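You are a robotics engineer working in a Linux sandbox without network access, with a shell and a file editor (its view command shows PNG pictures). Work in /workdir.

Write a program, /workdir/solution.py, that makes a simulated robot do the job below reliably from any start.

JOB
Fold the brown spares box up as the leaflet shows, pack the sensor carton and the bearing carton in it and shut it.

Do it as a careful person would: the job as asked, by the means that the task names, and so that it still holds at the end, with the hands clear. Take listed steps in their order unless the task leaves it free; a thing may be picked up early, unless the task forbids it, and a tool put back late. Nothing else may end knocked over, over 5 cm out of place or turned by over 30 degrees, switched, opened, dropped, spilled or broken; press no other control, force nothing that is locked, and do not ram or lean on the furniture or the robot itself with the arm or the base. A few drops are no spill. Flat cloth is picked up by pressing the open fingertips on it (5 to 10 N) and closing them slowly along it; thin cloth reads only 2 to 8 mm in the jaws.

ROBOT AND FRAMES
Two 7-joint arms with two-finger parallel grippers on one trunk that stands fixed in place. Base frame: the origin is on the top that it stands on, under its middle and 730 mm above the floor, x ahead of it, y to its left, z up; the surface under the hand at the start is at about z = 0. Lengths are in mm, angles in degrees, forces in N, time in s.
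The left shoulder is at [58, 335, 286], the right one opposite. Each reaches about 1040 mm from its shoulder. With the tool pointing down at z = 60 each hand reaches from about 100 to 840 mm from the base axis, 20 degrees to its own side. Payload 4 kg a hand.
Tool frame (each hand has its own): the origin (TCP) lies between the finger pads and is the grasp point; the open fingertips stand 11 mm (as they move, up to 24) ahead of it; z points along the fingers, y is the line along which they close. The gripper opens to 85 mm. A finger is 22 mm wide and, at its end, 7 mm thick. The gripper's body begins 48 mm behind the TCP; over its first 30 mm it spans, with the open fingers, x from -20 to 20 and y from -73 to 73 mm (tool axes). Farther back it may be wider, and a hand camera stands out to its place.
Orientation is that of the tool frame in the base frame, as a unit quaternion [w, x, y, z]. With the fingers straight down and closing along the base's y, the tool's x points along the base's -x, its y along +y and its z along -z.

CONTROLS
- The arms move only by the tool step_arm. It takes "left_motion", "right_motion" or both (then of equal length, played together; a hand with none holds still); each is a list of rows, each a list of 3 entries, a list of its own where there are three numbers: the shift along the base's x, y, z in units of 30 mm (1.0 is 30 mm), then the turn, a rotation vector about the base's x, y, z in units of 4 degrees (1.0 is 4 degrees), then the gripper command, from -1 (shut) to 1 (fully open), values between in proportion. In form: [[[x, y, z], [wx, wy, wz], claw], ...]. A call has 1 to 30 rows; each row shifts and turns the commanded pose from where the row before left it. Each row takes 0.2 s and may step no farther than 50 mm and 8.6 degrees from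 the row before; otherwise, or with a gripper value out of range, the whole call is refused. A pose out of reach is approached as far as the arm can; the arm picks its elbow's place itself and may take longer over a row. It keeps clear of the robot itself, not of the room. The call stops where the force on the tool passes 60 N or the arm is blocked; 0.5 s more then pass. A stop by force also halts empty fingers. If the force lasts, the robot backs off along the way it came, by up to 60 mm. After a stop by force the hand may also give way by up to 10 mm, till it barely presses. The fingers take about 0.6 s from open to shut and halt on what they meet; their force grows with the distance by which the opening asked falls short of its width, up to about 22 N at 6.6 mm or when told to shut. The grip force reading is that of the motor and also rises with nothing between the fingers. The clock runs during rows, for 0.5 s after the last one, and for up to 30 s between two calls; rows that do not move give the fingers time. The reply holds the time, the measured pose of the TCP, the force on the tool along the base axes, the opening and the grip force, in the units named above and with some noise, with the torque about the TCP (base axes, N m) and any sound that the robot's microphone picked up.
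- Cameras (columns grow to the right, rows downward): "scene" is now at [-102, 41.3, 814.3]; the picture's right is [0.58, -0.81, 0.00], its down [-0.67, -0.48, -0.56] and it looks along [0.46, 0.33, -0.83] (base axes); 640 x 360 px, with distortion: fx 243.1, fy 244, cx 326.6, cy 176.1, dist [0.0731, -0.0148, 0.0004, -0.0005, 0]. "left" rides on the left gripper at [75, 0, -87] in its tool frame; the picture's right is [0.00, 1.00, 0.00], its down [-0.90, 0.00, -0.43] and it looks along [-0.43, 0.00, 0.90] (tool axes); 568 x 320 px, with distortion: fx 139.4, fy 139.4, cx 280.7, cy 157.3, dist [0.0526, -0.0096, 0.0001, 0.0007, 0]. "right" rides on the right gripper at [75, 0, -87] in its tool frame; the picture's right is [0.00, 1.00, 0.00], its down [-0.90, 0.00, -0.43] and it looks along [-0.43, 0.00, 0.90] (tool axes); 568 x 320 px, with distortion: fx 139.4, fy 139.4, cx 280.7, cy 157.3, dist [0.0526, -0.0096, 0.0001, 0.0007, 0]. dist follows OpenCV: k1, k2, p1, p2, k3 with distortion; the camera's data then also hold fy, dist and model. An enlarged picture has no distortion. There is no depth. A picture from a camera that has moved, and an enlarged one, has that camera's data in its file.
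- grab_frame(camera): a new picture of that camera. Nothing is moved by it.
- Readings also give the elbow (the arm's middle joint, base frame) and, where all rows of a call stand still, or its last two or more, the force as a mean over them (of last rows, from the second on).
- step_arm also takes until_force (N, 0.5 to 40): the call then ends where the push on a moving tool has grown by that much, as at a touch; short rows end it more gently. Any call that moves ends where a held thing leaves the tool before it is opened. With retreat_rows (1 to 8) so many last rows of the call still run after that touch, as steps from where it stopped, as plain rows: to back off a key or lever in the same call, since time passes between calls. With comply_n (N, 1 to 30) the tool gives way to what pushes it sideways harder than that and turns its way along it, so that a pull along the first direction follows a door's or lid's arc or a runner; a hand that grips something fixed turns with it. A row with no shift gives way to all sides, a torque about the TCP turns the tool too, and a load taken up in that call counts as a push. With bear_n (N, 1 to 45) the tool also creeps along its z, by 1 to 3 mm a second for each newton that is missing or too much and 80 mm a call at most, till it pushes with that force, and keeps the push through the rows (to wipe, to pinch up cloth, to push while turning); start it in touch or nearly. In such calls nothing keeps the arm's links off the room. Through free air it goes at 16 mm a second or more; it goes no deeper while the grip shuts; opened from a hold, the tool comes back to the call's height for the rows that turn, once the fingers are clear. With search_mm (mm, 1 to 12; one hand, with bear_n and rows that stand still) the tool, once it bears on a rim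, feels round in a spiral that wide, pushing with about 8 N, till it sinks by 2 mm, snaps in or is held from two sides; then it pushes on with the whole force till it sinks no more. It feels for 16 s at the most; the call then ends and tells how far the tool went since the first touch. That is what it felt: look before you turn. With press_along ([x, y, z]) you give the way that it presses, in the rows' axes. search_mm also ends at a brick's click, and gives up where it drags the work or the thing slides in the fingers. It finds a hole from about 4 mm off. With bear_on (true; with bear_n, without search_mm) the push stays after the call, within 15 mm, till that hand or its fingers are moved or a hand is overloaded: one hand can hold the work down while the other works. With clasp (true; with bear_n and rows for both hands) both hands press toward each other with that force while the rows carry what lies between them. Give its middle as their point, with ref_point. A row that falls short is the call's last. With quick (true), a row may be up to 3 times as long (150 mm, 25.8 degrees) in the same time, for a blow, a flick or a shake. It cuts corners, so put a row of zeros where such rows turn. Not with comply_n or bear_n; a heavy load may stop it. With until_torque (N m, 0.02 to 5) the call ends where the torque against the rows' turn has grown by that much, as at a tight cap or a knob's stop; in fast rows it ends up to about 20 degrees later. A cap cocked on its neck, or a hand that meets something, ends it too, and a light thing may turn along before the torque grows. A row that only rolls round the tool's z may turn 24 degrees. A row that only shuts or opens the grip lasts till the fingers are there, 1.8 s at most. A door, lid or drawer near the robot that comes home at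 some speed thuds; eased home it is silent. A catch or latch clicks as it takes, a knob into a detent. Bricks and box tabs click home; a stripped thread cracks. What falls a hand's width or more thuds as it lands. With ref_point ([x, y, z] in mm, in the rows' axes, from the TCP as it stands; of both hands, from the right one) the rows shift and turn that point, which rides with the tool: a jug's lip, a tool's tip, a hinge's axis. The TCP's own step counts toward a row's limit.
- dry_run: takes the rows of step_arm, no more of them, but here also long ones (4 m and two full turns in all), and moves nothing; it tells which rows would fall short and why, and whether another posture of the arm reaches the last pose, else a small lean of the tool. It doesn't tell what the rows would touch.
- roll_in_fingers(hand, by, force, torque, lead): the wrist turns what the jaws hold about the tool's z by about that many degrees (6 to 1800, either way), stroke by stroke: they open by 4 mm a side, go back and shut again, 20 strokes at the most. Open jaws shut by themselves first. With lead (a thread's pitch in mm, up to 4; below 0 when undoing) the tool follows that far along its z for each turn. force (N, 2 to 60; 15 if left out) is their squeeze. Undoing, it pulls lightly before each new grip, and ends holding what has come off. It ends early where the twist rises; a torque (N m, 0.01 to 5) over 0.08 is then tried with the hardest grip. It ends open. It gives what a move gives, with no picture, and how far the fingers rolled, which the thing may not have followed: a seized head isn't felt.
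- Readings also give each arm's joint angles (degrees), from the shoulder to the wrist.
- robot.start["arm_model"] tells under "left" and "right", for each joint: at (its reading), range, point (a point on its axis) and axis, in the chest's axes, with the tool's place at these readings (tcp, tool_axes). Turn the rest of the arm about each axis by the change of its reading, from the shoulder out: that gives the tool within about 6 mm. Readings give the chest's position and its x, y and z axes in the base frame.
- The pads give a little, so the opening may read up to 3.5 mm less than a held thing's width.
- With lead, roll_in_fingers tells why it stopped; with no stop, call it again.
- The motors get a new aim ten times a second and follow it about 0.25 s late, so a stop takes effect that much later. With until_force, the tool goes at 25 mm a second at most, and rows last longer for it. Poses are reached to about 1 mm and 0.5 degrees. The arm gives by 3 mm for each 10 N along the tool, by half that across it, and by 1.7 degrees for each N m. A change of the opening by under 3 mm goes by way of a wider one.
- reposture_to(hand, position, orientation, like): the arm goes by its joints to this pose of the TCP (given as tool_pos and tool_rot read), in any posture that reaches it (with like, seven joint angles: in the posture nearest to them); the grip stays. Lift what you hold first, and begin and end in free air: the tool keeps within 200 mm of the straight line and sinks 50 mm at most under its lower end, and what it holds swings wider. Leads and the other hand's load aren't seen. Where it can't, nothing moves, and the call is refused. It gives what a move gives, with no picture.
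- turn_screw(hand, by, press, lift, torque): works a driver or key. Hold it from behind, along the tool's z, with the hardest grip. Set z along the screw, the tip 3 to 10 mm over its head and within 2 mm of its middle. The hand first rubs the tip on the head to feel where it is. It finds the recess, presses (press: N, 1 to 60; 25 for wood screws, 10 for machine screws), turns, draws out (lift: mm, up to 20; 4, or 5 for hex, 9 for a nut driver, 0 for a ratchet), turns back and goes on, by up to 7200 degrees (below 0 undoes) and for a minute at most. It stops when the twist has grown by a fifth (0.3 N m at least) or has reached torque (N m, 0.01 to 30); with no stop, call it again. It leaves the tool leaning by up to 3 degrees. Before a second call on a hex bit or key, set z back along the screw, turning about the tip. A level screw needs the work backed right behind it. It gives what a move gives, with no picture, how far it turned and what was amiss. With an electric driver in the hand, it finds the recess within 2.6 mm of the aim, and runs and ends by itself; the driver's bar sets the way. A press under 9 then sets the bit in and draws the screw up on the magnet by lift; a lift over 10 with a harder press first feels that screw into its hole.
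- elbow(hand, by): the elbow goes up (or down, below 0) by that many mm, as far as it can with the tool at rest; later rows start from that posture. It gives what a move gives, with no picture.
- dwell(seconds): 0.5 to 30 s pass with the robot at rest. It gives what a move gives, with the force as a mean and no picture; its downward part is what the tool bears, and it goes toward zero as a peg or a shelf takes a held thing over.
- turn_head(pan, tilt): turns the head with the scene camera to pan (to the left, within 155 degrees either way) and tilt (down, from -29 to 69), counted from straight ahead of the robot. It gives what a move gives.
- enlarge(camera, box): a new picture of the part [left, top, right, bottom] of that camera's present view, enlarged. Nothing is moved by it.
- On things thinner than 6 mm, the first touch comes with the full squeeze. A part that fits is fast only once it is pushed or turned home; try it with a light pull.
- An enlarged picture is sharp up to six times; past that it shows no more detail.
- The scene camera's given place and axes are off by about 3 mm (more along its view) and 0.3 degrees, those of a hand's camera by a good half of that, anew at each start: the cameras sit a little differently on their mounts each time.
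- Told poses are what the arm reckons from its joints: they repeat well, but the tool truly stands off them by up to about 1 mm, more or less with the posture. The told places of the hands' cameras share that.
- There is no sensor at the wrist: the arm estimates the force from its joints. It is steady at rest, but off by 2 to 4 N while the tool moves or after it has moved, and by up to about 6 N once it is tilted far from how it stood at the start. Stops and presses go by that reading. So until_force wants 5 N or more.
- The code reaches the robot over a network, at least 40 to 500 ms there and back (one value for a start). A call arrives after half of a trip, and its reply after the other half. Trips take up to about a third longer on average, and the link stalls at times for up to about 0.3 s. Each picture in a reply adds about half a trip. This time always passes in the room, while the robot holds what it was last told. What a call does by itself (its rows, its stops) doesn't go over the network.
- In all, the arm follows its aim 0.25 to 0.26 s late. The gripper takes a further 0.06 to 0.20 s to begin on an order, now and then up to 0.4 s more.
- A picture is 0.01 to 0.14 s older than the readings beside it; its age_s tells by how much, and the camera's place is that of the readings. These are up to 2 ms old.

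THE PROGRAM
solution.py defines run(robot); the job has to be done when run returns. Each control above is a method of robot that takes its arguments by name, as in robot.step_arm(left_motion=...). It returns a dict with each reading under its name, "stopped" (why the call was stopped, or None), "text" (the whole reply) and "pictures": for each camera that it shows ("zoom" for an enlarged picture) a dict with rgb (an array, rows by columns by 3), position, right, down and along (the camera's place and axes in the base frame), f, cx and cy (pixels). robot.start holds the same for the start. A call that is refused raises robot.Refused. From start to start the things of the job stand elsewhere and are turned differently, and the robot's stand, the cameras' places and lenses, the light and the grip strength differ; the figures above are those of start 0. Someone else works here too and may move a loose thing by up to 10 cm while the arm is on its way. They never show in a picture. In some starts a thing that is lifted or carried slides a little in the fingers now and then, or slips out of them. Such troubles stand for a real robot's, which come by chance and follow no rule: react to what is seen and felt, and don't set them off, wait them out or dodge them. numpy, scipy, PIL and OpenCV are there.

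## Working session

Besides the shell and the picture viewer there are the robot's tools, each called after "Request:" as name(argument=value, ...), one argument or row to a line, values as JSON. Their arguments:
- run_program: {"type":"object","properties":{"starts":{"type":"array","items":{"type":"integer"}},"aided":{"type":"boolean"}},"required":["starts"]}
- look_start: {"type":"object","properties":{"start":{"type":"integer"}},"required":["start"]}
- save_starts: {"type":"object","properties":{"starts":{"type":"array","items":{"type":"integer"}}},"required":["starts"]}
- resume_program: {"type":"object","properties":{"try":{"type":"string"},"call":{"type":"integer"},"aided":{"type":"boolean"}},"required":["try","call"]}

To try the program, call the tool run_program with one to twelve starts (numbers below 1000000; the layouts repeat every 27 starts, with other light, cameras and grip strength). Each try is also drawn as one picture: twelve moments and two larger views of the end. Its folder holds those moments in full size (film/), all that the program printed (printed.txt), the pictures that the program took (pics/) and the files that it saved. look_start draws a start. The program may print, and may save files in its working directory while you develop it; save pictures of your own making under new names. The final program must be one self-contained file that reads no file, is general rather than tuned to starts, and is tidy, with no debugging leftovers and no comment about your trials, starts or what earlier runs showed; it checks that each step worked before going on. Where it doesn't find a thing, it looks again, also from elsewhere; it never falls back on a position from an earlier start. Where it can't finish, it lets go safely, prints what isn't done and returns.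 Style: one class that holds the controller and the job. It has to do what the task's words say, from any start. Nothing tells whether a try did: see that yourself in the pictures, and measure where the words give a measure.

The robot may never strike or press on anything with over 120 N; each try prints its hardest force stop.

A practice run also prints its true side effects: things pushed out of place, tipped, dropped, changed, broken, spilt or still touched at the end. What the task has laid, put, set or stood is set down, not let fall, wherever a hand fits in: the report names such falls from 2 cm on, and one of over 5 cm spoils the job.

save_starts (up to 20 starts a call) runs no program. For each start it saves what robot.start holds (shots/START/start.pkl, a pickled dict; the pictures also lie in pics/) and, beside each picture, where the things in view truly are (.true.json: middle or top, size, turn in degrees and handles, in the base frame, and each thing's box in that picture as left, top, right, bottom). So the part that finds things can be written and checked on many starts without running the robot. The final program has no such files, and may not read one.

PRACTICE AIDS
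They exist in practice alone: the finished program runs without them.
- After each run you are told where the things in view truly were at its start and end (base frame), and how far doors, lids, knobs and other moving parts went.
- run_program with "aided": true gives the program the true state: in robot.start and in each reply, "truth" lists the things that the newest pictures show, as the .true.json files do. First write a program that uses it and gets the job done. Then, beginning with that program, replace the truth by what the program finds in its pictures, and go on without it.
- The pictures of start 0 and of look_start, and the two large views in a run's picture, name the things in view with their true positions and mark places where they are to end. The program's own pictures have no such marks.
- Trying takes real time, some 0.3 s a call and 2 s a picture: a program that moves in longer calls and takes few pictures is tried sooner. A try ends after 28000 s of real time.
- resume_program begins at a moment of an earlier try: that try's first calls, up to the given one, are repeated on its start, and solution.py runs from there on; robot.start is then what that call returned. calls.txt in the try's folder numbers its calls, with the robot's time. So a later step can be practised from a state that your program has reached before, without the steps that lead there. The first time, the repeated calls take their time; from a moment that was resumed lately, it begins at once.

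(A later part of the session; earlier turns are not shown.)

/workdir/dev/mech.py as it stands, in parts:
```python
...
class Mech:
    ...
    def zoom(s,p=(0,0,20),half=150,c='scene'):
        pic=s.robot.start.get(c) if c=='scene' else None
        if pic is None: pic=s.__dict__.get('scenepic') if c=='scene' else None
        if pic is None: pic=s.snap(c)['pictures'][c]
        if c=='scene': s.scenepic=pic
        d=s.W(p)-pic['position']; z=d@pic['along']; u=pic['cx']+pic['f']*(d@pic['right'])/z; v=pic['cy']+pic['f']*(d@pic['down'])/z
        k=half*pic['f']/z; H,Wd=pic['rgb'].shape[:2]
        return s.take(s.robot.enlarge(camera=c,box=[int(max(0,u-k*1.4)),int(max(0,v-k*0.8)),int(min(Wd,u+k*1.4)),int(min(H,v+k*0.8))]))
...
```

Request:
run_program(
  starts=[15,69,123,150],
  aided=true,
)

```text
start 15: the program ran to its end; ended at 165 s after 130 calls; force stops 1, the hardest at 60 N; side effects: none; picture: runs/074_start15/film.png
truly, at the start (base frame, mm): brown spares box middle [353.0, 336.0, 2.0], turned -157.0 degrees; sensor carton middle [363.0, 630.0, 10.0], turned 30.0 degrees; brown spares box inside top [354.0, 335.0, 3.0], turned -157.0 degrees; bearing carton middle [222.0, 619.0, 10.0], turned -157.0 degrees; orange t-shirt middle [315.0, -52.0, 13.0], its own corners (two of the hem, then the upper outer ends) [[484.0, 114.0, 16.0], [492.0, -227.0, 8.0], [273.0, -180.0, 1.0], [175.0, 136.0, 5.0]], the middle of its top edge [212.0, -144.0, 2.0], 55% lying open; yellow plug middle [204.0, 845.0, 6.0], turned -90.0 degrees; blue plug middle [249.0, 835.0, 6.0], turned -90.0 degrees; grey plug middle [159.0, 832.0, 6.0], turned 90.0 degrees; brown spares box lid flap middle [452.0, 100.0, 4.0], turned to -0.0 degrees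 (shut 90.0, open 0.0); brown spares box right lid wing middle [330.0, 133.0, 3.0], turned to 0.0 degrees (shut 90.0, open 0.0); green plug middle [114.0, 841.0, 6.0], turned -90.0 degrees; brown spares box lid middle [421.0, 175.0, 3.0], turned to 0.3 degrees (shut 90.0, open 0.0); brown spares box right back ear middle [286.0, 211.0, 2.0], turned to -0.0 degrees (shut 90.0, open 0.0); brown spares box back wall middle [388.0, 253.0, 2.0], turned to 0.5 degrees (shut 90.0, open 0.0); brown spares box left lid wing middle [514.0, 210.0, 3.0], turned to -0.0 degrees (shut 90.0, open 0.0); brown spares box left back ear middle [489.0, 296.0, 2.0], turned to -0.0 degrees (shut 90.0, open 0.0)
truly, at the end (base frame, mm): brown spares box middle [360.0, 311.0, 2.0], turned -156.0 degrees; sensor carton middle [363.0, 630.0, 10.0], turned 30.0 degrees; brown spares box inside top [361.0, 310.0, 3.0], turned -156.0 degrees; bearing carton middle [222.0, 619.0, 10.0], turned -157.0 degrees; brown spares box back wall middle [397.0, 229.0, 2.0], turned to 0.4 degrees (shut 90.0, open 0.0); brown spares box lid flap middle [465.0, 78.0, 10.0], turned to 1.0 degrees (shut 90.0, open 0.0); orange t-shirt middle [336.0, -53.0, 15.0], its own corners (two of the hem, then the upper outer ends) [[522.0, 56.0, -4.0], [495.0, -234.0, 8.0], [273.0, -181.0, 1.0], [304.0, 147.0, 3.0]], the middle of its top edge [199.0, -120.0, 2.0], 50% lying open; brown spares box right lid wing middle [342.0, 108.0, 5.0], turned to 0.3 degrees (shut 90.0, open 0.0); brown spares box lid middle [432.0, 151.0, 5.0], turned to 2.5 degrees (shut 90.0, open 0.0); brown spares box left back ear middle [497.0, 275.0, 2.0], turned to 0.4 degrees (shut 90.0, open 0.0); brown spares box left side middle [460.0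, 356.0, 2.0], turned to 0.7 degrees (shut 90.0, open 0.0); brown spares box right back ear middle [296.0, 184.0, 2.0], turned to 0.2 degrees (shut 90.0, open 0.0); brown spares box left lid wing middle [524.0, 190.0, 6.0], turned to 1.0 degrees (shut 90.0, open 0.0); brown spares box right side middle [259.0, 266.0, 2.0], turned to 0.2 degrees (shut 90.0, open 0.0); brown spares box front wall middle [323.0, 393.0, 2.0], turned to 0.1 degrees (shut 90.0, open 0.0); brown spares box wall top middle [312.0, 418.0, 2.0], turned to 0.0 degrees (shut 90.0, open 0.0)
truly, parts that move: brown spares box lid flap turns from 90 (shut) to 0 (open) degrees: -0 at the start, -4.1 to 5.9 on the way, 1 at the end; brown spares box right lid wing turns from 90 (shut) to 0 (open) degrees: 0 at the start, -0.7 to 7.4 on the way, 0.3 at the end; brown spares box lid turns from 90 (shut) to 0 (open) degrees: 0.3 at the start, 0.1 to 2.5 on the way, 2.5 at the end; brown spares box right back ear turns from 90 (shut) to 0 (open) degrees: -0 at the start, -0 to 0.3 on the way, 0.2 at the end; brown spares box back wall turns from 90 (shut) to 0 (open) degrees: 0.5 at the start, -0.4 to 0.5 on the way, 0.4 at the end; brown spares box left lid wing turns from 90 (shut) to 0 (open) degrees: -0 at the start, -0 to 1.1 on the way, 1 at the end; brown spares box left back ear turns from 90 (shut) to 0 (open) degrees: -0 at the start, -0 to 0.4 on the way, 0.4 at the end; brown spares box left side turns from 90 (shut) to 0 (open) degrees: 0 at the start, 0 to 0.9 on the way, 0.7 at the end
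wipe
start F [-0.4  0.6  1.4] [ 0.6 -1.1 -0.3] w 40.1  @[ 353.   336.4 -157.2] t0 [315.0, -52.0, 13.0]
-25 [[2.0, 3.0], [-1.0, 8.0], [-2.0, 6.0], [-3.0, 6.0], [-8.0, 5.0], [-13.0, 6.0], [-18.0, 8.0], [-23.0, 8.0]]
-25 F [  0.6 -22.5   8.4] [ 0.4  6.1 38.3] w 0.0 FLA=3 LW=2 @[ 350.8  329.8 -154.7] t0 [316.0, -49.0, 13.0]
-5 [[4.0, 9.0], [-2.0, 8.0], [-4.0, 6.0], [-7.0, 6.0], [-12.0, 8.0], [-15.0, 8.0], [-19.0, 10.0], [-22.0, 11.0], [-27.0, 13.0]]
-5 F [  1.4 -26.6  13. ] [ 0.1 10.3 40.1] w 0.0 FLA=6 LW=5 @[ 346.8  326.2 -152.1] t0 [316.0, -50.0, 13.0]
15 [[1.0, 7.0], [-3.0, 6.0], [-4.0, 6.0], [-7.0, 6.0], [-11.0, 8.0], [-15.0, 7.0], [-18.0, 13.0], [-21.0, 12.0], [-24.0, 14.0], [-29.0, 15.0]]
15 F [  2.3 -28.9  14.6] [-0.6 15.7 38.2] w 0.0 FLA=4 LW=3 @[ 344.8  315.4 -148.2] t0 [319.0, -51.0, 13.0]
15 F [0.1 0.2 0.6] [-2.   8.6 44. ] w 40.1 FLA=5 LW=3 @[ 345.   319.  -149.2] t0 [319.0, -52.0, 13.0]
35 [[-0.0, 6.0], [-2.0, 6.0], [-3.0, 6.0], [-9.0, 6.0], [-13.0, 6.0], [-16.0, 10.0], [-0.0, 6.0]]
35 F [-0.3 -0.4  5.8] [-0.2  0.1  4. ] w 0.0 FLA=2 LW=2 @[ 343.2  320.  -148.8] t0 [319.0, -51.0, 13.0]
55 [[0.0, 4.0], [-1.0, 5.0], [-4.0, 8.0], [-9.0, 8.0], [-13.0, 9.0], [-16.0, 9.0], [-22.0, 11.0], [-22.0, 14.0], [-15.0, 11.0], [-21.0, 10.0], [-28.0, 11.0], [-32.0, 11.0]]
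55 F [  2.4 -32.5  10.9] [ 0.1 14.6 42.8] w 0.0 LID=2 FLA=-4 LW=2 @[ 351.8  312.6 -149.9] t0 [321.0, -52.0, 13.0]
55 F [-0.1 -0.2  0.1] [-0.1 11.4 41.9] w 40.1 FLA=4 LW=3 @[ 356.6  314.  -152.4] t0 [321.0, -52.0, 13.0]
75 [[-3.0, 9.0], [-4.0, 9.0], [-5.0, 8.0], [-9.0, 8.0], [-16.0, 7.0], [-22.0, 8.0], [-25.0, 10.0], [-20.0, 13.0], [-28.0, 11.0], [-32.0, 9.0]]
75 F [  1.9 -32.4   8.9] [ 0.3 16.3 41. ] w 0.0 LID=2 LW=2 @[ 363.   310.4 -153.9] t0 [322.0, -52.0, 13.0]
100 [[-3.0, 6.0], [-0.0, 6.0], [1.0, 9.0], [-5.0, 8.0], [-6.0, 9.0], [-6.0, 9.0], [0.0, 2.0], [-3.0, 2.0], [-3.0, 2.0]]
100 F [ 0.5 -3.1  2.5] [-1.  -2.7 41.9] w 0.0 LID=2 FLA=2 @[ 363.2  313.  -154.7] t0 [334.0, -53.0, 13.0]
100 F [0.2 0.5 0.5] [-0.8 -2.9 41.2] w 40.1  @[ 363.2  313.  -154.7] t0 [338.0, -53.0, 14.0]
end F [-0.4  0.2  0.8] [ 0.2 -0.8 -1.1] w 40.1 LID=2 @[ 360.   311.2 -155.9] t0 [336.0, -53.0, 15.0]
END 164.7 LID=2 @[ 360.   311.2 -155.9] t0

start 69: the program ran to its end; ended at 66 s after 47 calls; force stops 0; side effects: none; picture: runs/074_start69/film.png
truly, at the start (base frame, mm): brown spares box middle [353.0, 336.0, 2.0], turned -157.0 degrees; sensor carton middle [363.0, 630.0, 10.0], turned 30.0 degrees; brown spares box inside top [354.0, 335.0, 3.0], turned -157.0 degrees; bearing carton middle [222.0, 619.0, 10.0], turned -157.0 degrees; yellow plug middle [204.0, 845.0, 6.0], turned -90.0 degrees; blue plug middle [249.0, 835.0, 6.0], turned -90.0 degrees; grey plug middle [159.0, 832.0, 6.0], turned 90.0 degrees; green plug middle [114.0, 841.0, 6.0], turned -90.0 degrees; orange t-shirt middle [315.0, -52.0, 13.0], its own corners (two of the hem, then the upper outer ends) [[484.0, 114.0, 16.0], [492.0, -227.0, 8.0], [273.0, -180.0, 1.0], [175.0,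 136.0, 5.0]], the middle of its top edge [212.0, -144.0, 2.0], 55% lying open; brown spares box lid flap middle [452.0, 100.0, 4.0], turned to -0.0 degrees (shut 90.0, open 0.0); brown spares box right lid wing middle [330.0, 133.0, 3.0], turned to 0.0 degrees (shut 90.0, open 0.0); brown spares box lid middle [421.0, 175.0, 3.0], turned to 0.3 degrees (shut 90.0, open 0.0); brown spares box right back ear middle [286.0, 211.0, 2.0], turned to -0.0 degrees (shut 90.0, open 0.0); brown spares box left lid wing middle [514.0, 210.0, 3.0], turned to -0.0 degrees (shut 90.0, open 0.0); brown spares box back wall middle [388.0, 253.0, 2.0], turned to 0.5 degrees (shut 90.0, open 0.0); brown spares box inner wall middle [298.0, 469.0, 2.0], turned to 0.0 degrees (shut 90.0, open 0.0)
truly, at the end (base frame, mm): brown spares box middle [353.0, 337.0, 2.0], turned -157.0 degrees; sensor carton middle [363.0, 630.0, 10.0], turned 30.0 degrees; brown spares box inside top [354.0, 335.0, 3.0], turned -157.0 degrees; bearing carton middle [222.0, 619.0, 10.0], turned -157.0 degrees; brown spares box back wall middle [388.0, 254.0, 2.0], turned to -0.4 degrees (shut 90.0, open 0.0); orange t-shirt middle [320.0, -43.0, 13.0], its own corners (two of the hem, then the upper outer ends) [[525.0, 107.0, 15.0], [507.0, -208.0, 9.0], [273.0, -180.0, 1.0], [175.0, 137.0, 5.0]], the middle of its top edge [212.0, -144.0, 2.0], 57% lying open; brown spares box lid flap middle [453.0, 101.0, 2.0], turned to 0.3 degrees (shut 90.0, open 0.0); brown spares box lid middle [421.0, 175.0, 2.0], turned to 0.4 degrees (shut 90.0, open 0.0); brown spares box left back ear middle [489.0, 297.0, 2.0], turned to 0.5 degrees (shut 90.0, open 0.0); brown spares box right lid wing middle [331.0, 134.0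, 3.0], turned to 4.3 degrees (shut 90.0, open 0.0); brown spares box left lid wing middle [514.0, 212.0, 2.0], turned to 0.4 degrees (shut 90.0, open 0.0); brown spares box right back ear middle [287.0, 211.0, 2.0], turned to 0.3 degrees (shut 90.0, open 0.0); brown spares box left side middle [454.0, 380.0, 2.0], turned to 0.3 degrees (shut 90.0, open 0.0); brown spares box right side middle [251.0, 294.0, 2.0], turned to 0.0 degrees (shut 90.0, open 0.0); brown spares box front wall middle [318.0, 420.0, 2.0], turned to 0.1 degrees (shut 90.0, open 0.0); brown spares box left front ear middle [418.0, 465.0, 2.0], turned to 0.1 degrees (shut 90.0, open 0.0)
truly, parts that move: brown spares box lid flap turns from 90 (shut) to 0 (open) degrees: -0 at the start, -0 to 4 on the way, 0.3 at the end; brown spares box right lid wing turns from 90 (shut) to 0 (open) degrees: 0 at the start, 0 to 6.7 on the way, 4.3 at the end; brown spares box lid turns from 90 (shut) to 0 (open) degrees: 0.3 at the start, 0 to 0.7 on the way, 0.4 at the end; brown spares box right back ear turns from 90 (shut) to 0 (open) degrees: -0 at the start, -0 to 0.3 on the way, 0.3 at the end; brown spares box left lid wing turns from 90 (shut) to 0 (open) degrees: -0 at the start, -0 to 0.4 on the way, 0.4 at the end; brown spares box back wall turns from 90 (shut) to 0 (open) degrees: 0.5 at the start, -1 to 0.5 on the way, -0.4 at the end; brown spares box inner wall turns from 90 (shut) to 0 (open) degrees: 0 at the start, 0 to 0 on the way, 0 at the end; brown spares box left back ear turns from 90 (shut) to 0 (open) degrees: -0 at the start, -0 to 0.5 on the way, 0.5 at the end
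lift
start F [0.2 0.3 1.2] [-0.8 -1.  -0.3] w 40.5  @[ 353.   336.4 -157.2] t0 [315.0, -52.0, 13.0]
shut F [1.3 1.6 8. ] [-1.2 -6.  41.7] w 2.4 LW=7 @[ 353.8  335.6 -157.1] t0 [319.0, -42.0, 13.0]
0 F [-0.4  1.5  0.2] [-1.1 -4.5 43.6] w 2.4 LW=6 @[ 353.8  335.6 -157.1] t0 [319.0, -43.0, 13.0]
1 F [-0.2  0.4  1.2] [-0.7 -4.2 41.9] w 2.4 LW=6 @[ 353.8  335.6 -157.1] t0 [319.0, -43.0, 13.0]
2 F [0.2 0.  1.2] [-0.9 -3.6 42. ] w 2.4 LW=6 @[ 353.8  335.6 -157.1] t0 [319.0, -43.0, 13.0]
3 F [-0.1  0.3 -0.2] [-0.7 -3.8 42.1] w 2.4 LW=6 @[ 353.8  335.6 -157.1] t0 [319.0, -43.0, 13.0]
4 F [-0.1 -0.6  0. ] [-0.7 -3.9 42.2] w 2.4 LW=6 @[ 353.8  335.6 -157.1] t0 [319.0, -43.0, 14.0]
5 F [-0.2  0.1 -0.3] [-0.5 -4.7 42.3] w 2.4 LW=6 @[ 353.8  335.6 -157.1] t0 [319.0, -43.0, 14.0]
6 F [-0.6  0.8 -0.3] [-0.7 -4.8 42.3] w 2.4 LW=6 @[ 353.8  335.6 -157.1] t0 [320.0, -43.0, 14.0]
7 F [-0.6  0.6 -0.1] [-0.5 -4.9 42.3] w 2.4 LW=6 @[ 353.8  335.4 -157.1] t0 [320.0, -43.0, 15.0]
8 F [ 0.5  1.  -0.6] [-0.7 -4.6 42.4] w 2.4 LW=6 @[ 353.8  335.4 -157.1] t0 [320.0, -43.0, 15.0]
9 F [ 0.4  1.1 -0.4] [-0.3 -4.1 42.4] w 2.4 LW=6 @[ 353.8  335.4 -157.1] t0 [320.0, -44.0, 16.0]
10 F [-0.2  1.6 -1.6] [-0.4 -3.8 42.6] w 2.4 LW=6 @[ 353.8  335.4 -157.1] t0 [320.0, -44.0, 16.0]
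11 F [-0.   1.2 -0.3] [-0.3 -3.8 42.3] w 2.4 LW=5 @[ 353.8  335.4 -157.1] t0 [320.0, -43.0, 17.0]
after F [-0.2  0.1  0. ] [-0.3 -3.7 42.8] w 40.5 LW=5 @[ 353.8  335.4 -157.1] t0 [320.0, -43.0, 13.0]
end F [-1.2  1.   0.2] [-1.3  0.2 -0.8] w 40.5 LW=4 @[ 353.  337. -157.] t0 [320.0, -43.0, 13.0]
END 65.3 LW=4 @[ 353.  337. -157.] t0

start 123: the program ran to its end; ended at 13 s after 6 calls; force stops 1, the hardest at 60 N; side effects: spares lid is still touched; club tee is still touched; picture: runs/074_start123/film.png
truly, at the start (base frame, mm): brown spares box middle [353.0, 336.0, 2.0], turned -157.0 degrees; sensor carton middle [363.0, 630.0, 10.0], turned 30.0 degrees; brown spares box inside top [354.0, 335.0, 3.0], turned -157.0 degrees; bearing carton middle [222.0, 619.0, 10.0], turned -157.0 degrees; orange t-shirt middle [315.0, -52.0, 13.0], its own corners (two of the hem, then the upper outer ends) [[484.0, 114.0, 16.0], [492.0, -227.0, 8.0], [273.0, -180.0, 1.0], [175.0, 136.0, 5.0]], the middle of its top edge [212.0, -144.0, 2.0], 55% lying open; brown spares box lid flap middle [452.0, 100.0, 4.0], turned to -0.0 degrees (shut 90.0, open 0.0); brown spares box right lid wing middle [330.0, 133.0, 3.0], turned to 0.0 degrees (shut 90.0, open 0.0); yellow plug middle [204.0, 845.0, 6.0], turned -90.0 degrees; brown spares box lid middle [421.0, 175.0, 3.0], turned to 0.3 degrees (shut 90.0, open 0.0); blue plug middle [249.0, 835.0, 6.0], turned -90.0 degrees; grey plug middle [159.0, 832.0, 6.0], turned 90.0 degrees; green plug middle [114.0, 841.0, 6.0], turned -90.0 degrees; brown spares box right back ear middle [286.0, 211.0, 2.0], turned to -0.0 degrees (shut 90.0, open 0.0); brown spares box back wall middle [388.0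, 253.0, 2.0], turned to 0.5 degrees (shut 90.0, open 0.0); brown spares box left lid wing middle [514.0, 210.0, 3.0], turned to -0.0 degrees (shut 90.0, open 0.0); brown spares box left back ear middle [489.0, 296.0, 2.0], turned to -0.0 degrees (shut 90.0, open 0.0)
truly, at the end (base frame, mm): brown spares box middle [357.0, 335.0, 2.0], turned -158.0 degrees; sensor carton middle [363.0, 630.0, 10.0], turned 30.0 degrees; brown spares box inside top [358.0, 333.0, 3.0], turned -158.0 degrees; bearing carton middle [222.0, 619.0, 10.0], turned -157.0 degrees; brown spares box lid middle [423.0, 172.0, 4.0], turned to 2.5 degrees (shut 90.0, open 0.0); brown spares box lid flap middle [453.0, 98.0, 7.0], turned to -1.0 degrees (shut 90.0, open 0.0); brown spares box right lid wing middle [332.0, 132.0, 5.0], turned to 0.9 degrees (shut 90.0, open 0.0); brown spares box back wall middle [391.0, 251.0, 2.0], turned to -0.0 degrees (shut 90.0, open 0.0); brown spares box left lid wing middle [516.0, 207.0, 5.0], turned to 1.3 degrees (shut 90.0, open 0.0); brown spares box right back ear middle [289.0, 210.0, 2.0], turned to 0.8 degrees (shut 90.0, open 0.0); orange t-shirt middle [316.0, -50.0, 13.0], its own corners (two of the hem, then the upper outer ends) [[487.0, 120.0, 11.0], [492.0, -227.0, 9.0], [273.0, -180.0, 1.0], [176.0, 137.0, 5.0]], the middle of its top edge [212.0, -144.0, 2.0], 55% lying open; brown spares box left back ear middle [493.0, 293.0, 3.0], turned to 1.2 degrees (shut 90.0, open 0.0); brown spares box right side middle [255.0, 294.0, 2.0], turned to 0.1 degrees (shut 90.0, open 0.0); brown spares box left side middle [460.0, 376.0, 2.0], turned to 1.0 degrees (shut 90.0, open 0.0); brown spares box front wall middle [324.0, 419.0, 2.0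], turned to 0.1 degrees (shut 90.0, open 0.0); brown spares box right front ear middle [221.0, 379.0, 2.0], turned to 0.1 degrees (shut 90.0, open 0.0)
truly, parts that move: brown spares box lid flap turns from 90 (shut) to 0 (open) degrees: -0 at the start, -1 to 4.2 on the way, -1 at the end; brown spares box right lid wing turns from 90 (shut) to 0 (open) degrees: 0 at the start, 0 to 3.3 on the way, 0.9 at the end; brown spares box lid turns from 90 (shut) to 0 (open) degrees: 0.3 at the start, 0 to 2.5 on the way, 2.5 at the end; brown spares box right back ear turns from 90 (shut) to 0 (open) degrees: -0 at the start, -0 to 0.8 on the way, 0.8 at the end; brown spares box back wall turns from 90 (shut) to 0 (open) degrees: 0.5 at the start, -0 to 0.5 on the way, -0 at the end; brown spares box left lid wing turns from 90 (shut) to 0 (open) degrees: -0 at the start, -0 to 1.3 on the way, 1.3 at the end; brown spares box left back ear turns from 90 (shut) to 0 (open) degrees: -0 at the start, -0 to 1.2 on the way, 1.2 at the end; brown spares box right side turns from 90 (shut) to 0 (open) degrees: -0 at the start, -0 to 0.1 on the way, 0.1 at the end
wiggle
start F [-0.1  1.   1.2] [-1.4  0.1  1.7] w 40.4  @[ 353.   336.4 -157.2] t0 [315.0, -52.0, 13.0]
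Traceback (most recent call last):
  File "solution.py", line 1309, in run
    (globals().get('RESUME') or Dev.run)(job)
    ~~~~~~~~~~~~~~~~~~~~~~~~~~~~~~~~~~~~^^^^^
  File "solution.py", line 1346, in RESUME
    s.travel({'right': s.at([u, v, 25], ax, opening=44)}, 60)
    ~~~~~~~~^^^^^^^^^^^^^^^^^^^^^^^^^^^^^^^^^^^^^^^^^^^^^^^^^
  File "solution.py", line 570, in travel
    raise RuntimeError(f'the {" and the ".join(goals)} hand could not get to its place')
RuntimeError: the right hand could not get to its place

END 13.3 LID=2 @[ 357.2  334.8 -158. ] t0

start 150: the program ran to its end; ended at 156 s after 48 calls; force stops 0; side effects: none; picture: runs/074_start150/film.png
truly, at the start (base frame, mm): brown spares box middle [353.0, 336.0, 2.0], turned -157.0 degrees; sensor carton middle [363.0, 630.0, 10.0], turned 30.0 degrees; brown spares box inside top [354.0, 335.0, 3.0], turned -157.0 degrees; bearing carton middle [222.0, 619.0, 10.0], turned -157.0 degrees; yellow plug middle [204.0, 845.0, 6.0], turned -90.0 degrees; blue plug middle [249.0, 835.0, 6.0], turned -90.0 degrees; grey plug middle [159.0, 832.0, 6.0], turned 90.0 degrees; orange t-shirt middle [315.0, -52.0, 13.0], its own corners (two of the hem, then the upper outer ends) [[484.0, 114.0, 16.0], [492.0, -227.0, 8.0], [273.0, -180.0, 1.0], [175.0, 136.0, 5.0]], the middle of its top edge [212.0, -144.0, 2.0], 55% lying open; brown spares box lid flap middle [452.0, 100.0, 4.0], turned to -0.0 degrees (shut 90.0, open 0.0); brown spares box right lid wing middle [330.0, 133.0, 3.0], turned to 0.0 degrees (shut 90.0, open 0.0); green plug middle [114.0, 841.0, 6.0], turned -90.0 degrees; brown spares box lid middle [421.0, 175.0, 3.0], turned to 0.3 degrees (shut 90.0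, open 0.0); brown spares box right back ear middle [286.0, 211.0, 2.0], turned to -0.0 degrees (shut 90.0, open 0.0); brown spares box back wall middle [388.0, 253.0, 2.0], turned to 0.5 degrees (shut 90.0, open 0.0); brown spares box left lid wing middle [514.0, 210.0, 3.0], turned to -0.0 degrees (shut 90.0, open 0.0); brown spares box left back ear middle [489.0, 296.0, 2.0], turned to -0.0 degrees (shut 90.0, open 0.0)
truly, at the end (base frame, mm): brown spares box middle [353.0, 335.0, 2.0], turned -157.0 degrees; sensor carton middle [363.0, 630.0, 10.0], turned 30.0 degrees; brown spares box inside top [354.0, 334.0, 3.0], turned -157.0 degrees; bearing carton middle [222.0, 619.0, 10.0], turned -157.0 degrees; brown spares box back wall middle [389.0, 252.0, 2.0], turned to 0.2 degrees (shut 90.0, open 0.0); brown spares box lid flap middle [455.0, 100.0, 4.0], turned to 0.8 degrees (shut 90.0, open 0.0); brown spares box lid middle [423.0, 174.0, 3.0], turned to 0.8 degrees (shut 90.0, open 0.0); orange t-shirt middle [318.0, -50.0, 13.0], its own corners (two of the hem, then the upper outer ends) [[512.0, 121.0, 8.0], [492.0, -232.0, 8.0], [273.0, -180.0, 1.0], [175.0, 137.0, 5.0]], the middle of its top edge [212.0, -144.0, 2.0], 60% lying open; brown spares box left back ear middle [490.0, 297.0, 2.0], turned to 0.2 degrees (shut 90.0, open 0.0); brown spares box right lid wing middle [333.0, 132.0, 3.0], turned to 1.2 degrees (shut 90.0, open 0.0); brown spares box left lid wing middle [515.0, 211.0, 3.0], turned to 0.5 degrees (shut 90.0, open 0.0); brown spares box right back ear middle [288.0, 209.0, 2.0], turned to 0.2 degrees (shut 90.0, open 0.0); brown spares box left side middle [454.0, 379.0, 2.0], turned to 0.3 degrees (shut 90.0, open 0.0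); brown spares box right side middle [252.0, 291.0, 2.0], turned to 0.1 degrees (shut 90.0, open 0.0); brown spares box front wall middle [317.0, 418.0, 2.0], turned to 0.0 degrees (shut 90.0, open 0.0); brown spares box wall top middle [307.0, 443.0, 2.0], turned to -0.0 degrees (shut 90.0, open 0.0)
truly, parts that move: brown spares box lid flap turns from 90 (shut) to 0 (open) degrees: -0 at the start, -0 to 4.4 on the way, 0.8 at the end; brown spares box right lid wing turns from 90 (shut) to 0 (open) degrees: 0 at the start, 0 to 3 on the way, 1.2 at the end; brown spares box lid turns from 90 (shut) to 0 (open) degrees: 0.3 at the start, 0 to 0.8 on the way, 0.8 at the end; brown spares box right back ear turns from 90 (shut) to 0 (open) degrees: -0 at the start, -0 to 0.3 on the way, 0.2 at the end; brown spares box back wall turns from 90 (shut) to 0 (open) degrees: 0.5 at the start, -0.5 to 0.5 on the way, 0.2 at the end; brown spares box left lid wing turns from 90 (shut) to 0 (open) degrees: -0 at the start, -0 to 0.5 on the way, 0.5 at the end; brown spares box left back ear turns from 90 (shut) to 0 (open) degrees: -0 at the start, -0 to 0.3 on the way, 0.2 at the end; brown spares box right side turns from 90 (shut) to 0 (open) degrees: -0 at the start, -0 to 0.1 on the way, 0.1 at the end
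creep
start F [ 0.  -0.4  0.4] [ 0.9 -0.8  0.6] w 40.3  @[ 353.   336.4 -157.2] t0 [315.0, -52.0, 13.0]
shut F [0.  0.1 8.2] [ 2.7 -4.3 40.2] w 0.0 FLA=3 @[ 353.2  335.6 -157.1] t0 [316.0, -50.0, 13.0]
(0, [23.0, 301.0, 36.0]) F [  1.7 -11.6   5.1] [ 2.  -1.7 42.3] w 0.0 FLA=4 @[ 353.6  335.  -156.8] t0 [317.0, -50.0, 13.0]
(1, [23.0, 304.0, 37.0]) F [  2.5 -14.    6.2] [ 1.7 -1.5 41.8] w 0.0 FLA=4 @[ 353.6  334.6 -156.6] t0 [317.0, -50.0, 13.0]
(2, [23.0, 304.0, 37.0]) F [  2.1 -13.6   6.3] [ 1.5 -0.8 41.8] w 0.0 FLA=4 @[ 353.6  334.4 -156.6] t0 [317.0, -50.0, 13.0]
(3, [23.0, 304.0, 37.0]) F [  1.9 -13.6   6.6] [ 1.5 -0.5 41.7] w 0.0 FLA=4 @[ 353.6  334.  -156.8] t0 [317.0, -50.0, 13.0]
(4, [23.0, 304.0, 37.0]) F [  2.  -13.4   6.7] [ 1.7  0.2 41.1] w 0.0 FLA=4 @[ 353.6  334.  -156.8] t0 [317.0, -50.0, 13.0]
(5, [23.0, 304.0, 37.0]) F [  1.6 -13.2   6.7] [ 1.4  0.6 41.1] w 0.0 FLA=4 @[ 353.6  334.  -156.8] t0 [317.0, -50.0, 13.0]
(6, [23.0, 304.0, 37.0]) F [  1.7 -12.8   6.8] [ 1.2  0.8 40.8] w 0.0 FLA=4 @[ 353.6  334.  -156.8] t0 [317.0, -50.0, 13.0]
(7, [22.0, 306.0, 37.0]) F [  1.9 -16.    7. ] [ 1.6  1.7 40.7] w 0.0 FLA=4 @[ 353.8  333.8 -156.5] t0 [317.0, -50.0, 13.0]
(8, [22.0, 306.0, 37.0]) F [  2.  -15.8   7.3] [ 1.2  1.9 40.5] w 0.0 FLA=4 @[ 353.8  333.8 -156.5] t0 [317.0, -50.0, 13.0]
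(9, [22.0, 318.0, 31.0]) F [-0.5  0.1 -0.1] [-0.8  1.  42.7] w 0.0 FLA=4 @[ 353.8  333.8 -156.5] t0 [318.0, -51.0, 13.0]
after F [-1.3 -0.5 -0.4] [-0.7  1.1 42.8] w 39.9 FLA=4 @[ 353.8  333.8 -156.5] t0 [318.0, -50.0, 13.0]
end F [-1.1 -0.7 -0.1] [0.7 1.6 1.4] w 39.9  @[ 353.4  335.2 -156.6] t0 [318.0, -50.0, 13.0]
END 154.7  @[ 353.4  335.2 -156.6] t0
```

```bash
cd /workdir; cp dev/solution_073.py solution.py
```

```text
(no output)
```

```bash
cd /workdir; cmp solution.py dev/solution_073.py && echo "solution.py = 073 clean"; python3 - <<'E'
import glob,cv2,numpy as np,os,time
fs=sorted(glob.glob('runs/074_start69/pics/*zoom.png'))
ims=[cv2.resize(cv2.imread(f),(480,480)) for f in fs[:6]]
while len(ims)<6: ims.append(np.zeros((480,480,3),np.uint8))
cv2.imwrite('/tmp/shirt.png',np.vstack([np.hstack(ims[:3]),np.hstack(ims[3:])])); print(fs)
for r in sorted(glob.glob('runs/074_*')+glob.glob('runs/068_*')):
    print(r,[(os.path.basename(f)[:3],time.strftime('%H:%M:%S',time.gmtime(os.path.getmtime(f)))) for f in sorted(glob.glob(r+'/pics/*zoom.png'))], time.strftime('%H:%M:%S',time.gmtime(os.path.getmtime(r+'/log.txt'))))
E
```

```text
solution.py = 073 clean
['runs/074_start69/pics/004_zoom.png', 'runs/074_start69/pics/023_zoom.png', 'runs/074_start69/pics/035_zoom.png', 'runs/074_start69/pics/047_zoom.png', 'runs/074_start69/pics/052_zoom.png', 'runs/074_start69/pics/057_zoom.png']
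runs/068_start15 [('005', '00:00:00'), ('019', '00:00:00'), ('029', '00:00:00'), ('039', '00:00:00'), ('048', '00:00:00'), ('054', '00:00:00')] 04:35:05
runs/074_start123 [('004', '00:00:00')] 06:56:42
runs/074_start15 [('004', '00:00:00'), ('065', '00:00:00'), ('109', '00:00:00'), ('151', '00:00:00'), ('156', '00:00:00')] 07:24:14
runs/074_start150 [('004', '00:00:00'), ('041', '00:00:00'), ('055', '00:00:00'), ('060', '00:00:00'), ('065', '00:00:00')] 07:35:31
runs/074_start69 [('004', '00:00:00'), ('023', '00:00:00'), ('035', '00:00:00'), ('047', '00:00:00'), ('052', '00:00:00'), ('057', '00:00:00')] 07:03:27
```

View /tmp/shirt.png

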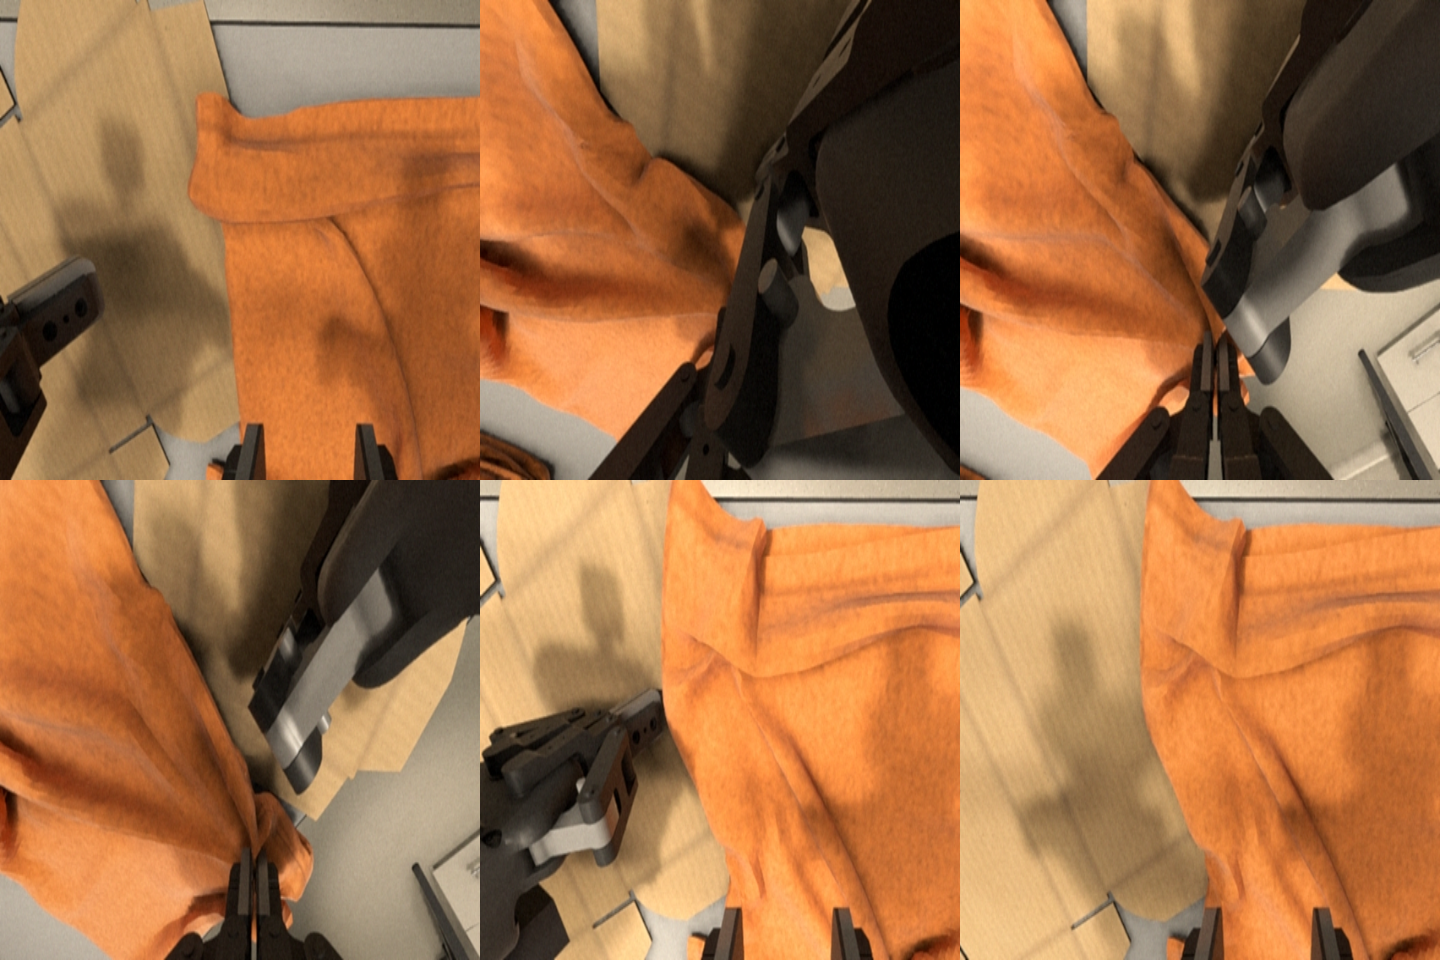

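```bash
cd /workdir; cmp solution.py dev/solution_073.py && echo "solution.py = 073 clean"; grep -nE "open\(|pickle|truth|RESUME|import os" solution.py
```

```text
solution.py = 073 clean
```

Request:
run_program(
  starts=[172,173,174,175,176,177,178,179,180,181,182,183],
)

```text
start 172: the program ran to its end; ended at 652 s after 353 calls; force stops 0; side effects: none; picture: runs/075_start172/film.png
truly, at the start (base frame, mm): brown spares box middle [248.0, 264.0, 2.0], turned 63.0 degrees; sensor carton middle [341.0, 461.0, 10.0], turned 177.0 degrees; brown spares box inside top [247.0, 264.0, 3.0], turned 63.0 degrees; bearing carton middle [217.0, 521.0, 10.0], turned -130.0 degrees; brown spares box left front ear middle [279.0, 123.0, 2.0], turned to -0.0 degrees (shut 90.0, open 0.0); brown spares box inner wall middle [376.0, 197.0, 2.0], turned to 0.0 degrees (shut 90.0, open 0.0); brown spares box wall top middle [352.0, 210.0, 2.0], turned to -0.0 degrees (shut 90.0, open 0.0); brown spares box front wall middle [328.0, 222.0, 2.0], turned to -0.0 degrees (shut 90.0, open 0.0); brown spares box right side middle [299.0, 361.0, 2.0], turned to 0.0 degrees (shut 90.0, open 0.0); brown spares box left side middle [197.0, 166.0, 2.0], turned to 0.0 degrees (shut 90.0, open 0.0); brown spares box right back ear middle [219.0, 402.0, 2.0], turned to 0.0 degrees (shut 90.0, open 0.0); orange t-shirt middle [265.0, -202.0, 13.0], its own corners (two of the hem, then the upper outer ends) [[434.0, -37.0, 16.0], [442.0, -377.0, 8.0], [223.0, -330.0, 1.0], [125.0, -14.0, 5.0]], the middle of its top edge [162.0, -294.0, 2.0], 55% lying open; brown spares box right front ear middle [381.0, 319.0, 2.0], turned to -0.0 degrees (shut 90.0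, open 0.0); blue plug middle [199.0, 685.0, 6.0], turned -90.0 degrees; brown spares box right lid wing middle [136.0, 434.0, 2.0], turned to 0.0 degrees (shut 90.0, open 0.0); yellow plug middle [154.0, 695.0, 6.0], turned -90.0 degrees
truly, at the end (base frame, mm): brown spares box middle [390.0, 255.0, 2.0], turned 105.0 degrees; sensor carton middle [412.0, 260.0, 13.0], turned 104.0 degrees; brown spares box inside top [388.0, 254.0, 3.0], turned 105.0 degrees; bearing carton middle [362.0, 246.0, 13.0], turned -76.0 degrees; brown spares box right lid wing middle [365.0, 332.0, 31.0], turned to 93.7 degrees (shut 90.0, open 0.0); brown spares box right side middle [368.0, 338.0, 25.0], turned to 90.0 degrees (shut 90.0, open 0.0); brown spares box right back ear middle [313.0, 296.0, 25.0], turned to 89.4 degrees (shut 90.0, open 0.0); brown spares box lid middle [383.0, 253.0, 48.0], turned to 92.8 degrees (shut 90.0, open 0.0); brown spares box back wall middle [325.0, 237.0, 25.0], turned to 87.3 degrees (shut 90.0, open 0.0); brown spares box wall top middle [451.0, 271.0, 49.0], turned to 90.9 degrees (shut 90.0, open 0.0); brown spares box lid flap middle [443.0, 269.0, 29.0], turned to 86.8 degrees (shut 90.0, open 0.0); brown spares box inner wall middle [448.0, 270.0, 25.0], turned to 88.3 degrees (shut 90.0, open 0.0); brown spares box front wall middle [455.0, 272.0, 25.0], turned to 89.4 degrees (shut 90.0, open 0.0); brown spares box left lid wing middle [407.0, 177.0, 31.0], turned to 96.9 degrees (shut 90.0, open 0.0); brown spares box left side middle [413.0, 171.0, 25.0], turned to 89.4 degrees (shut 90.0, open 0.0); brown spares box left back ear middle [345.0, 180.0, 25.0], turned to 89.4 degrees (shut 90.0, open 0.0)
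truly, parts that move: brown spares box left front ear turns from 90 (shut) to 0 (open) degrees: -0 at the start, -73.3 to 145.1 on the way, 89.6 at the end; brown spares box inner wall turns from 90 (shut) to 0 (open) degrees: 0 at the start, -1 to 109.2 on the way, 88.3 at the end; brown spares box wall top turns from 90 (shut) to 0 (open) degrees: -0 at the start, -1.1 to 98.6 on the way, 90.9 at the end; brown spares box front wall turns from 90 (shut) to 0 (open) degrees: -0 at the start, -0 to 90.6 on the way, 89.4 at the end; brown spares box right side turns from 90 (shut) to 0 (open) degrees: 0 at the start, 0 to 159.9 on the way, 90 at the end; brown spares box left side turns from 90 (shut) to 0 (open) degrees: 0 at the start, 0 to 159.2 on the way, 89.4 at the end; brown spares box right back ear turns from 90 (shut) to 0 (open) degrees: 0 at the start, -75.4 to 152 on the way, 89.4 at the end; brown spares box right front ear turns from 90 (shut) to 0 (open) degrees: -0 at the start, -75.5 to 144.9 on the way, 89.6 at the end
The box is folded, packed and shut.

start 173: the program ran to its end; ended at 622 s after 330 calls; force stops 0; side effects: none; picture: runs/075_start173/film.png
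truly, at the start (base frame, mm): brown spares box middle [320.0, 314.0, 2.0], turned 85.0 degrees; sensor carton middle [229.0, 518.0, 10.0], turned 53.0 degrees; brown spares box inside top [319.0, 315.0, 3.0], turned 85.0 degrees; bearing carton middle [396.0, 543.0, 10.0], turned 164.0 degrees; brown spares box left front ear middle [402.0, 197.0, 2.0], turned to -0.0 degrees (shut 90.0, open 0.0); brown spares box right front ear middle [422.0, 416.0, 2.0], turned to -0.0 degrees (shut 90.0, open 0.0); brown spares box left side middle [310.0, 205.0, 2.0], turned to 0.0 degrees (shut 90.0, open 0.0); brown spares box right side middle [330.0, 424.0, 2.0], turned to 0.0 degrees (shut 90.0, open 0.0); brown spares box inner wall middle [463.0, 301.0, 2.0], turned to -0.0 degrees (shut 90.0, open 0.0); brown spares box wall top middle [437.0, 304.0, 2.0], turned to -0.0 degrees (shut 90.0, open 0.0); brown spares box front wall middle [410.0, 306.0, 2.0], turned to -0.0 degrees (shut 90.0, open 0.0); brown spares box left back ear middle [221.0, 213.0, 2.0], turned to 0.0 degrees (shut 90.0, open 0.0); brown spares box right back ear middle [241.0, 432.0, 2.0], turned to 0.0 degrees (shut 90.0, open 0.0); blue plug middle [199.0, 685.0, 6.0], turned -90.0 degrees; yellow plug middle [154.0, 695.0, 6.0], turned -90.0 degrees; brown spares box back wall middle [230.0, 323.0, 2.0], turned to -0.0 degrees (shut 90.0, open 0.0)
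truly, at the end (base frame, mm): brown spares box middle [392.0, 256.0, 2.0], turned 105.0 degrees; sensor carton middle [417.0, 263.0, 13.0], turned 105.0 degrees; brown spares box inside top [390.0, 255.0, 3.0], turned 105.0 degrees; bearing carton middle [363.0, 249.0, 13.0], turned 105.0 degrees; brown spares box right lid wing middle [366.0, 332.0, 31.0], turned to 94.2 degrees (shut 90.0, open 0.0); brown spares box right side middle [369.0, 339.0, 25.0], turned to 90.6 degrees (shut 90.0, open 0.0); brown spares box right back ear middle [315.0, 296.0, 25.0], turned to 89.4 degrees (shut 90.0, open 0.0); brown spares box lid middle [385.0, 254.0, 48.0], turned to 93.1 degrees (shut 90.0, open 0.0); brown spares box back wall middle [326.0, 238.0, 25.0], turned to 87.4 degrees (shut 90.0, open 0.0); brown spares box wall top middle [453.0, 272.0, 49.0], turned to 86.8 degrees (shut 90.0, open 0.0); brown spares box lid flap middle [445.0, 270.0, 28.0], turned to 86.5 degrees (shut 90.0, open 0.0); brown spares box inner wall middle [449.0, 271.0, 26.0], turned to 92.3 degrees (shut 90.0, open 0.0); brown spares box front wall middle [456.0, 273.0, 25.0], turned to 89.4 degrees (shut 90.0, open 0.0); brown spares box left lid wing middle [409.0, 177.0, 31.0], turned to 96.9 degrees (shut 90.0, open 0.0); brown spares box left side middle [415.0, 172.0, 25.0], turned to 89.3 degrees (shut 90.0, open 0.0); brown spares box left back ear middle [346.0, 181.0, 25.0], turned to 89.4 degrees (shut 90.0, open 0.0)
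truly, parts that move: brown spares box left front ear turns from 90 (shut) to 0 (open) degrees: -0 at the start, -73.4 to 142.9 on the way, 89.6 at the end; brown spares box right front ear turns from 90 (shut) to 0 (open) degrees: -0 at the start, -75.3 to 140.9 on the way, 89.6 at the end; brown spares box left side turns from 90 (shut) to 0 (open) degrees: 0 at the start, 0 to 159.2 on the way, 89.3 at the end; brown spares box right side turns from 90 (shut) to 0 (open) degrees: 0 at the start, 0 to 159.8 on the way, 90.6 at the end; brown spares box inner wall turns from 90 (shut) to 0 (open) degrees: -0 at the start, -0.4 to 109.3 on the way, 92.3 at the end; brown spares box wall top turns from 90 (shut) to 0 (open) degrees: -0 at the start, -0.5 to 98.7 on the way, 86.8 at the end; brown spares box front wall turns from 90 (shut) to 0 (open) degrees: -0 at the start, -0 to 90.7 on the way, 89.4 at the end; brown spares box left back ear turns from 90 (shut) to 0 (open) degrees: 0 at the start, -73.3 to 141.6 on the way, 89.4 at the end
The box is folded, packed and shut.

start 174: the program ran to its end; ended at 730 s after 356 calls; force stops 0; side effects: none; picture: runs/075_start174/film.png
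truly, at the start (base frame, mm): brown spares box middle [245.0, 293.0, 2.0], turned 53.0 degrees; sensor carton middle [373.0, 486.0, 10.0], turned -22.0 degrees; brown spares box inside top [244.0, 294.0, 3.0], turned 53.0 degrees; bearing carton middle [224.0, 504.0, 10.0], turned 115.0 degrees; brown spares box right side middle [312.0, 380.0, 2.0], turned to 0.0 degrees (shut 90.0, open 0.0); brown spares box left front ear middle [253.0, 149.0, 2.0], turned to -0.0 degrees (shut 90.0, open 0.0); brown spares box right back ear middle [240.0, 434.0, 2.0], turned to 0.0 degrees (shut 90.0, open 0.0); brown spares box inner wall middle [360.0, 206.0, 2.0], turned to 0.0 degrees (shut 90.0, open 0.0); brown spares box wall top middle [339.0, 222.0, 2.0], turned to -0.0 degrees (shut 90.0, open 0.0); blue plug middle [199.0, 685.0, 6.0], turned -90.0 degrees; brown spares box front wall middle [317.0, 238.0, 2.0], turned to -0.0 degrees (shut 90.0, open 0.0); brown spares box right front ear middle [386.0, 324.0, 2.0], turned to -0.0 degrees (shut 90.0, open 0.0); brown spares box right lid wing middle [164.0, 480.0, 2.0], turned to 0.0 degrees (shut 90.0, open 0.0); yellow plug middle [154.0, 695.0, 6.0], turned -90.0 degrees; orange t-shirt middle [265.0, -202.0, 13.0], its own corners (two of the hem, then the upper outer ends) [[434.0, -37.0, 16.0], [442.0, -377.0, 8.0], [223.0, -330.0, 1.0], [125.0, -14.0, 5.0]], the middle of its top edge [162.0, -294.0, 2.0], 55% lying open; brown spares box left side middle [179.0, 205.0, 2.0], turned to 0.0 degrees (shut 90.0, open 0.0)
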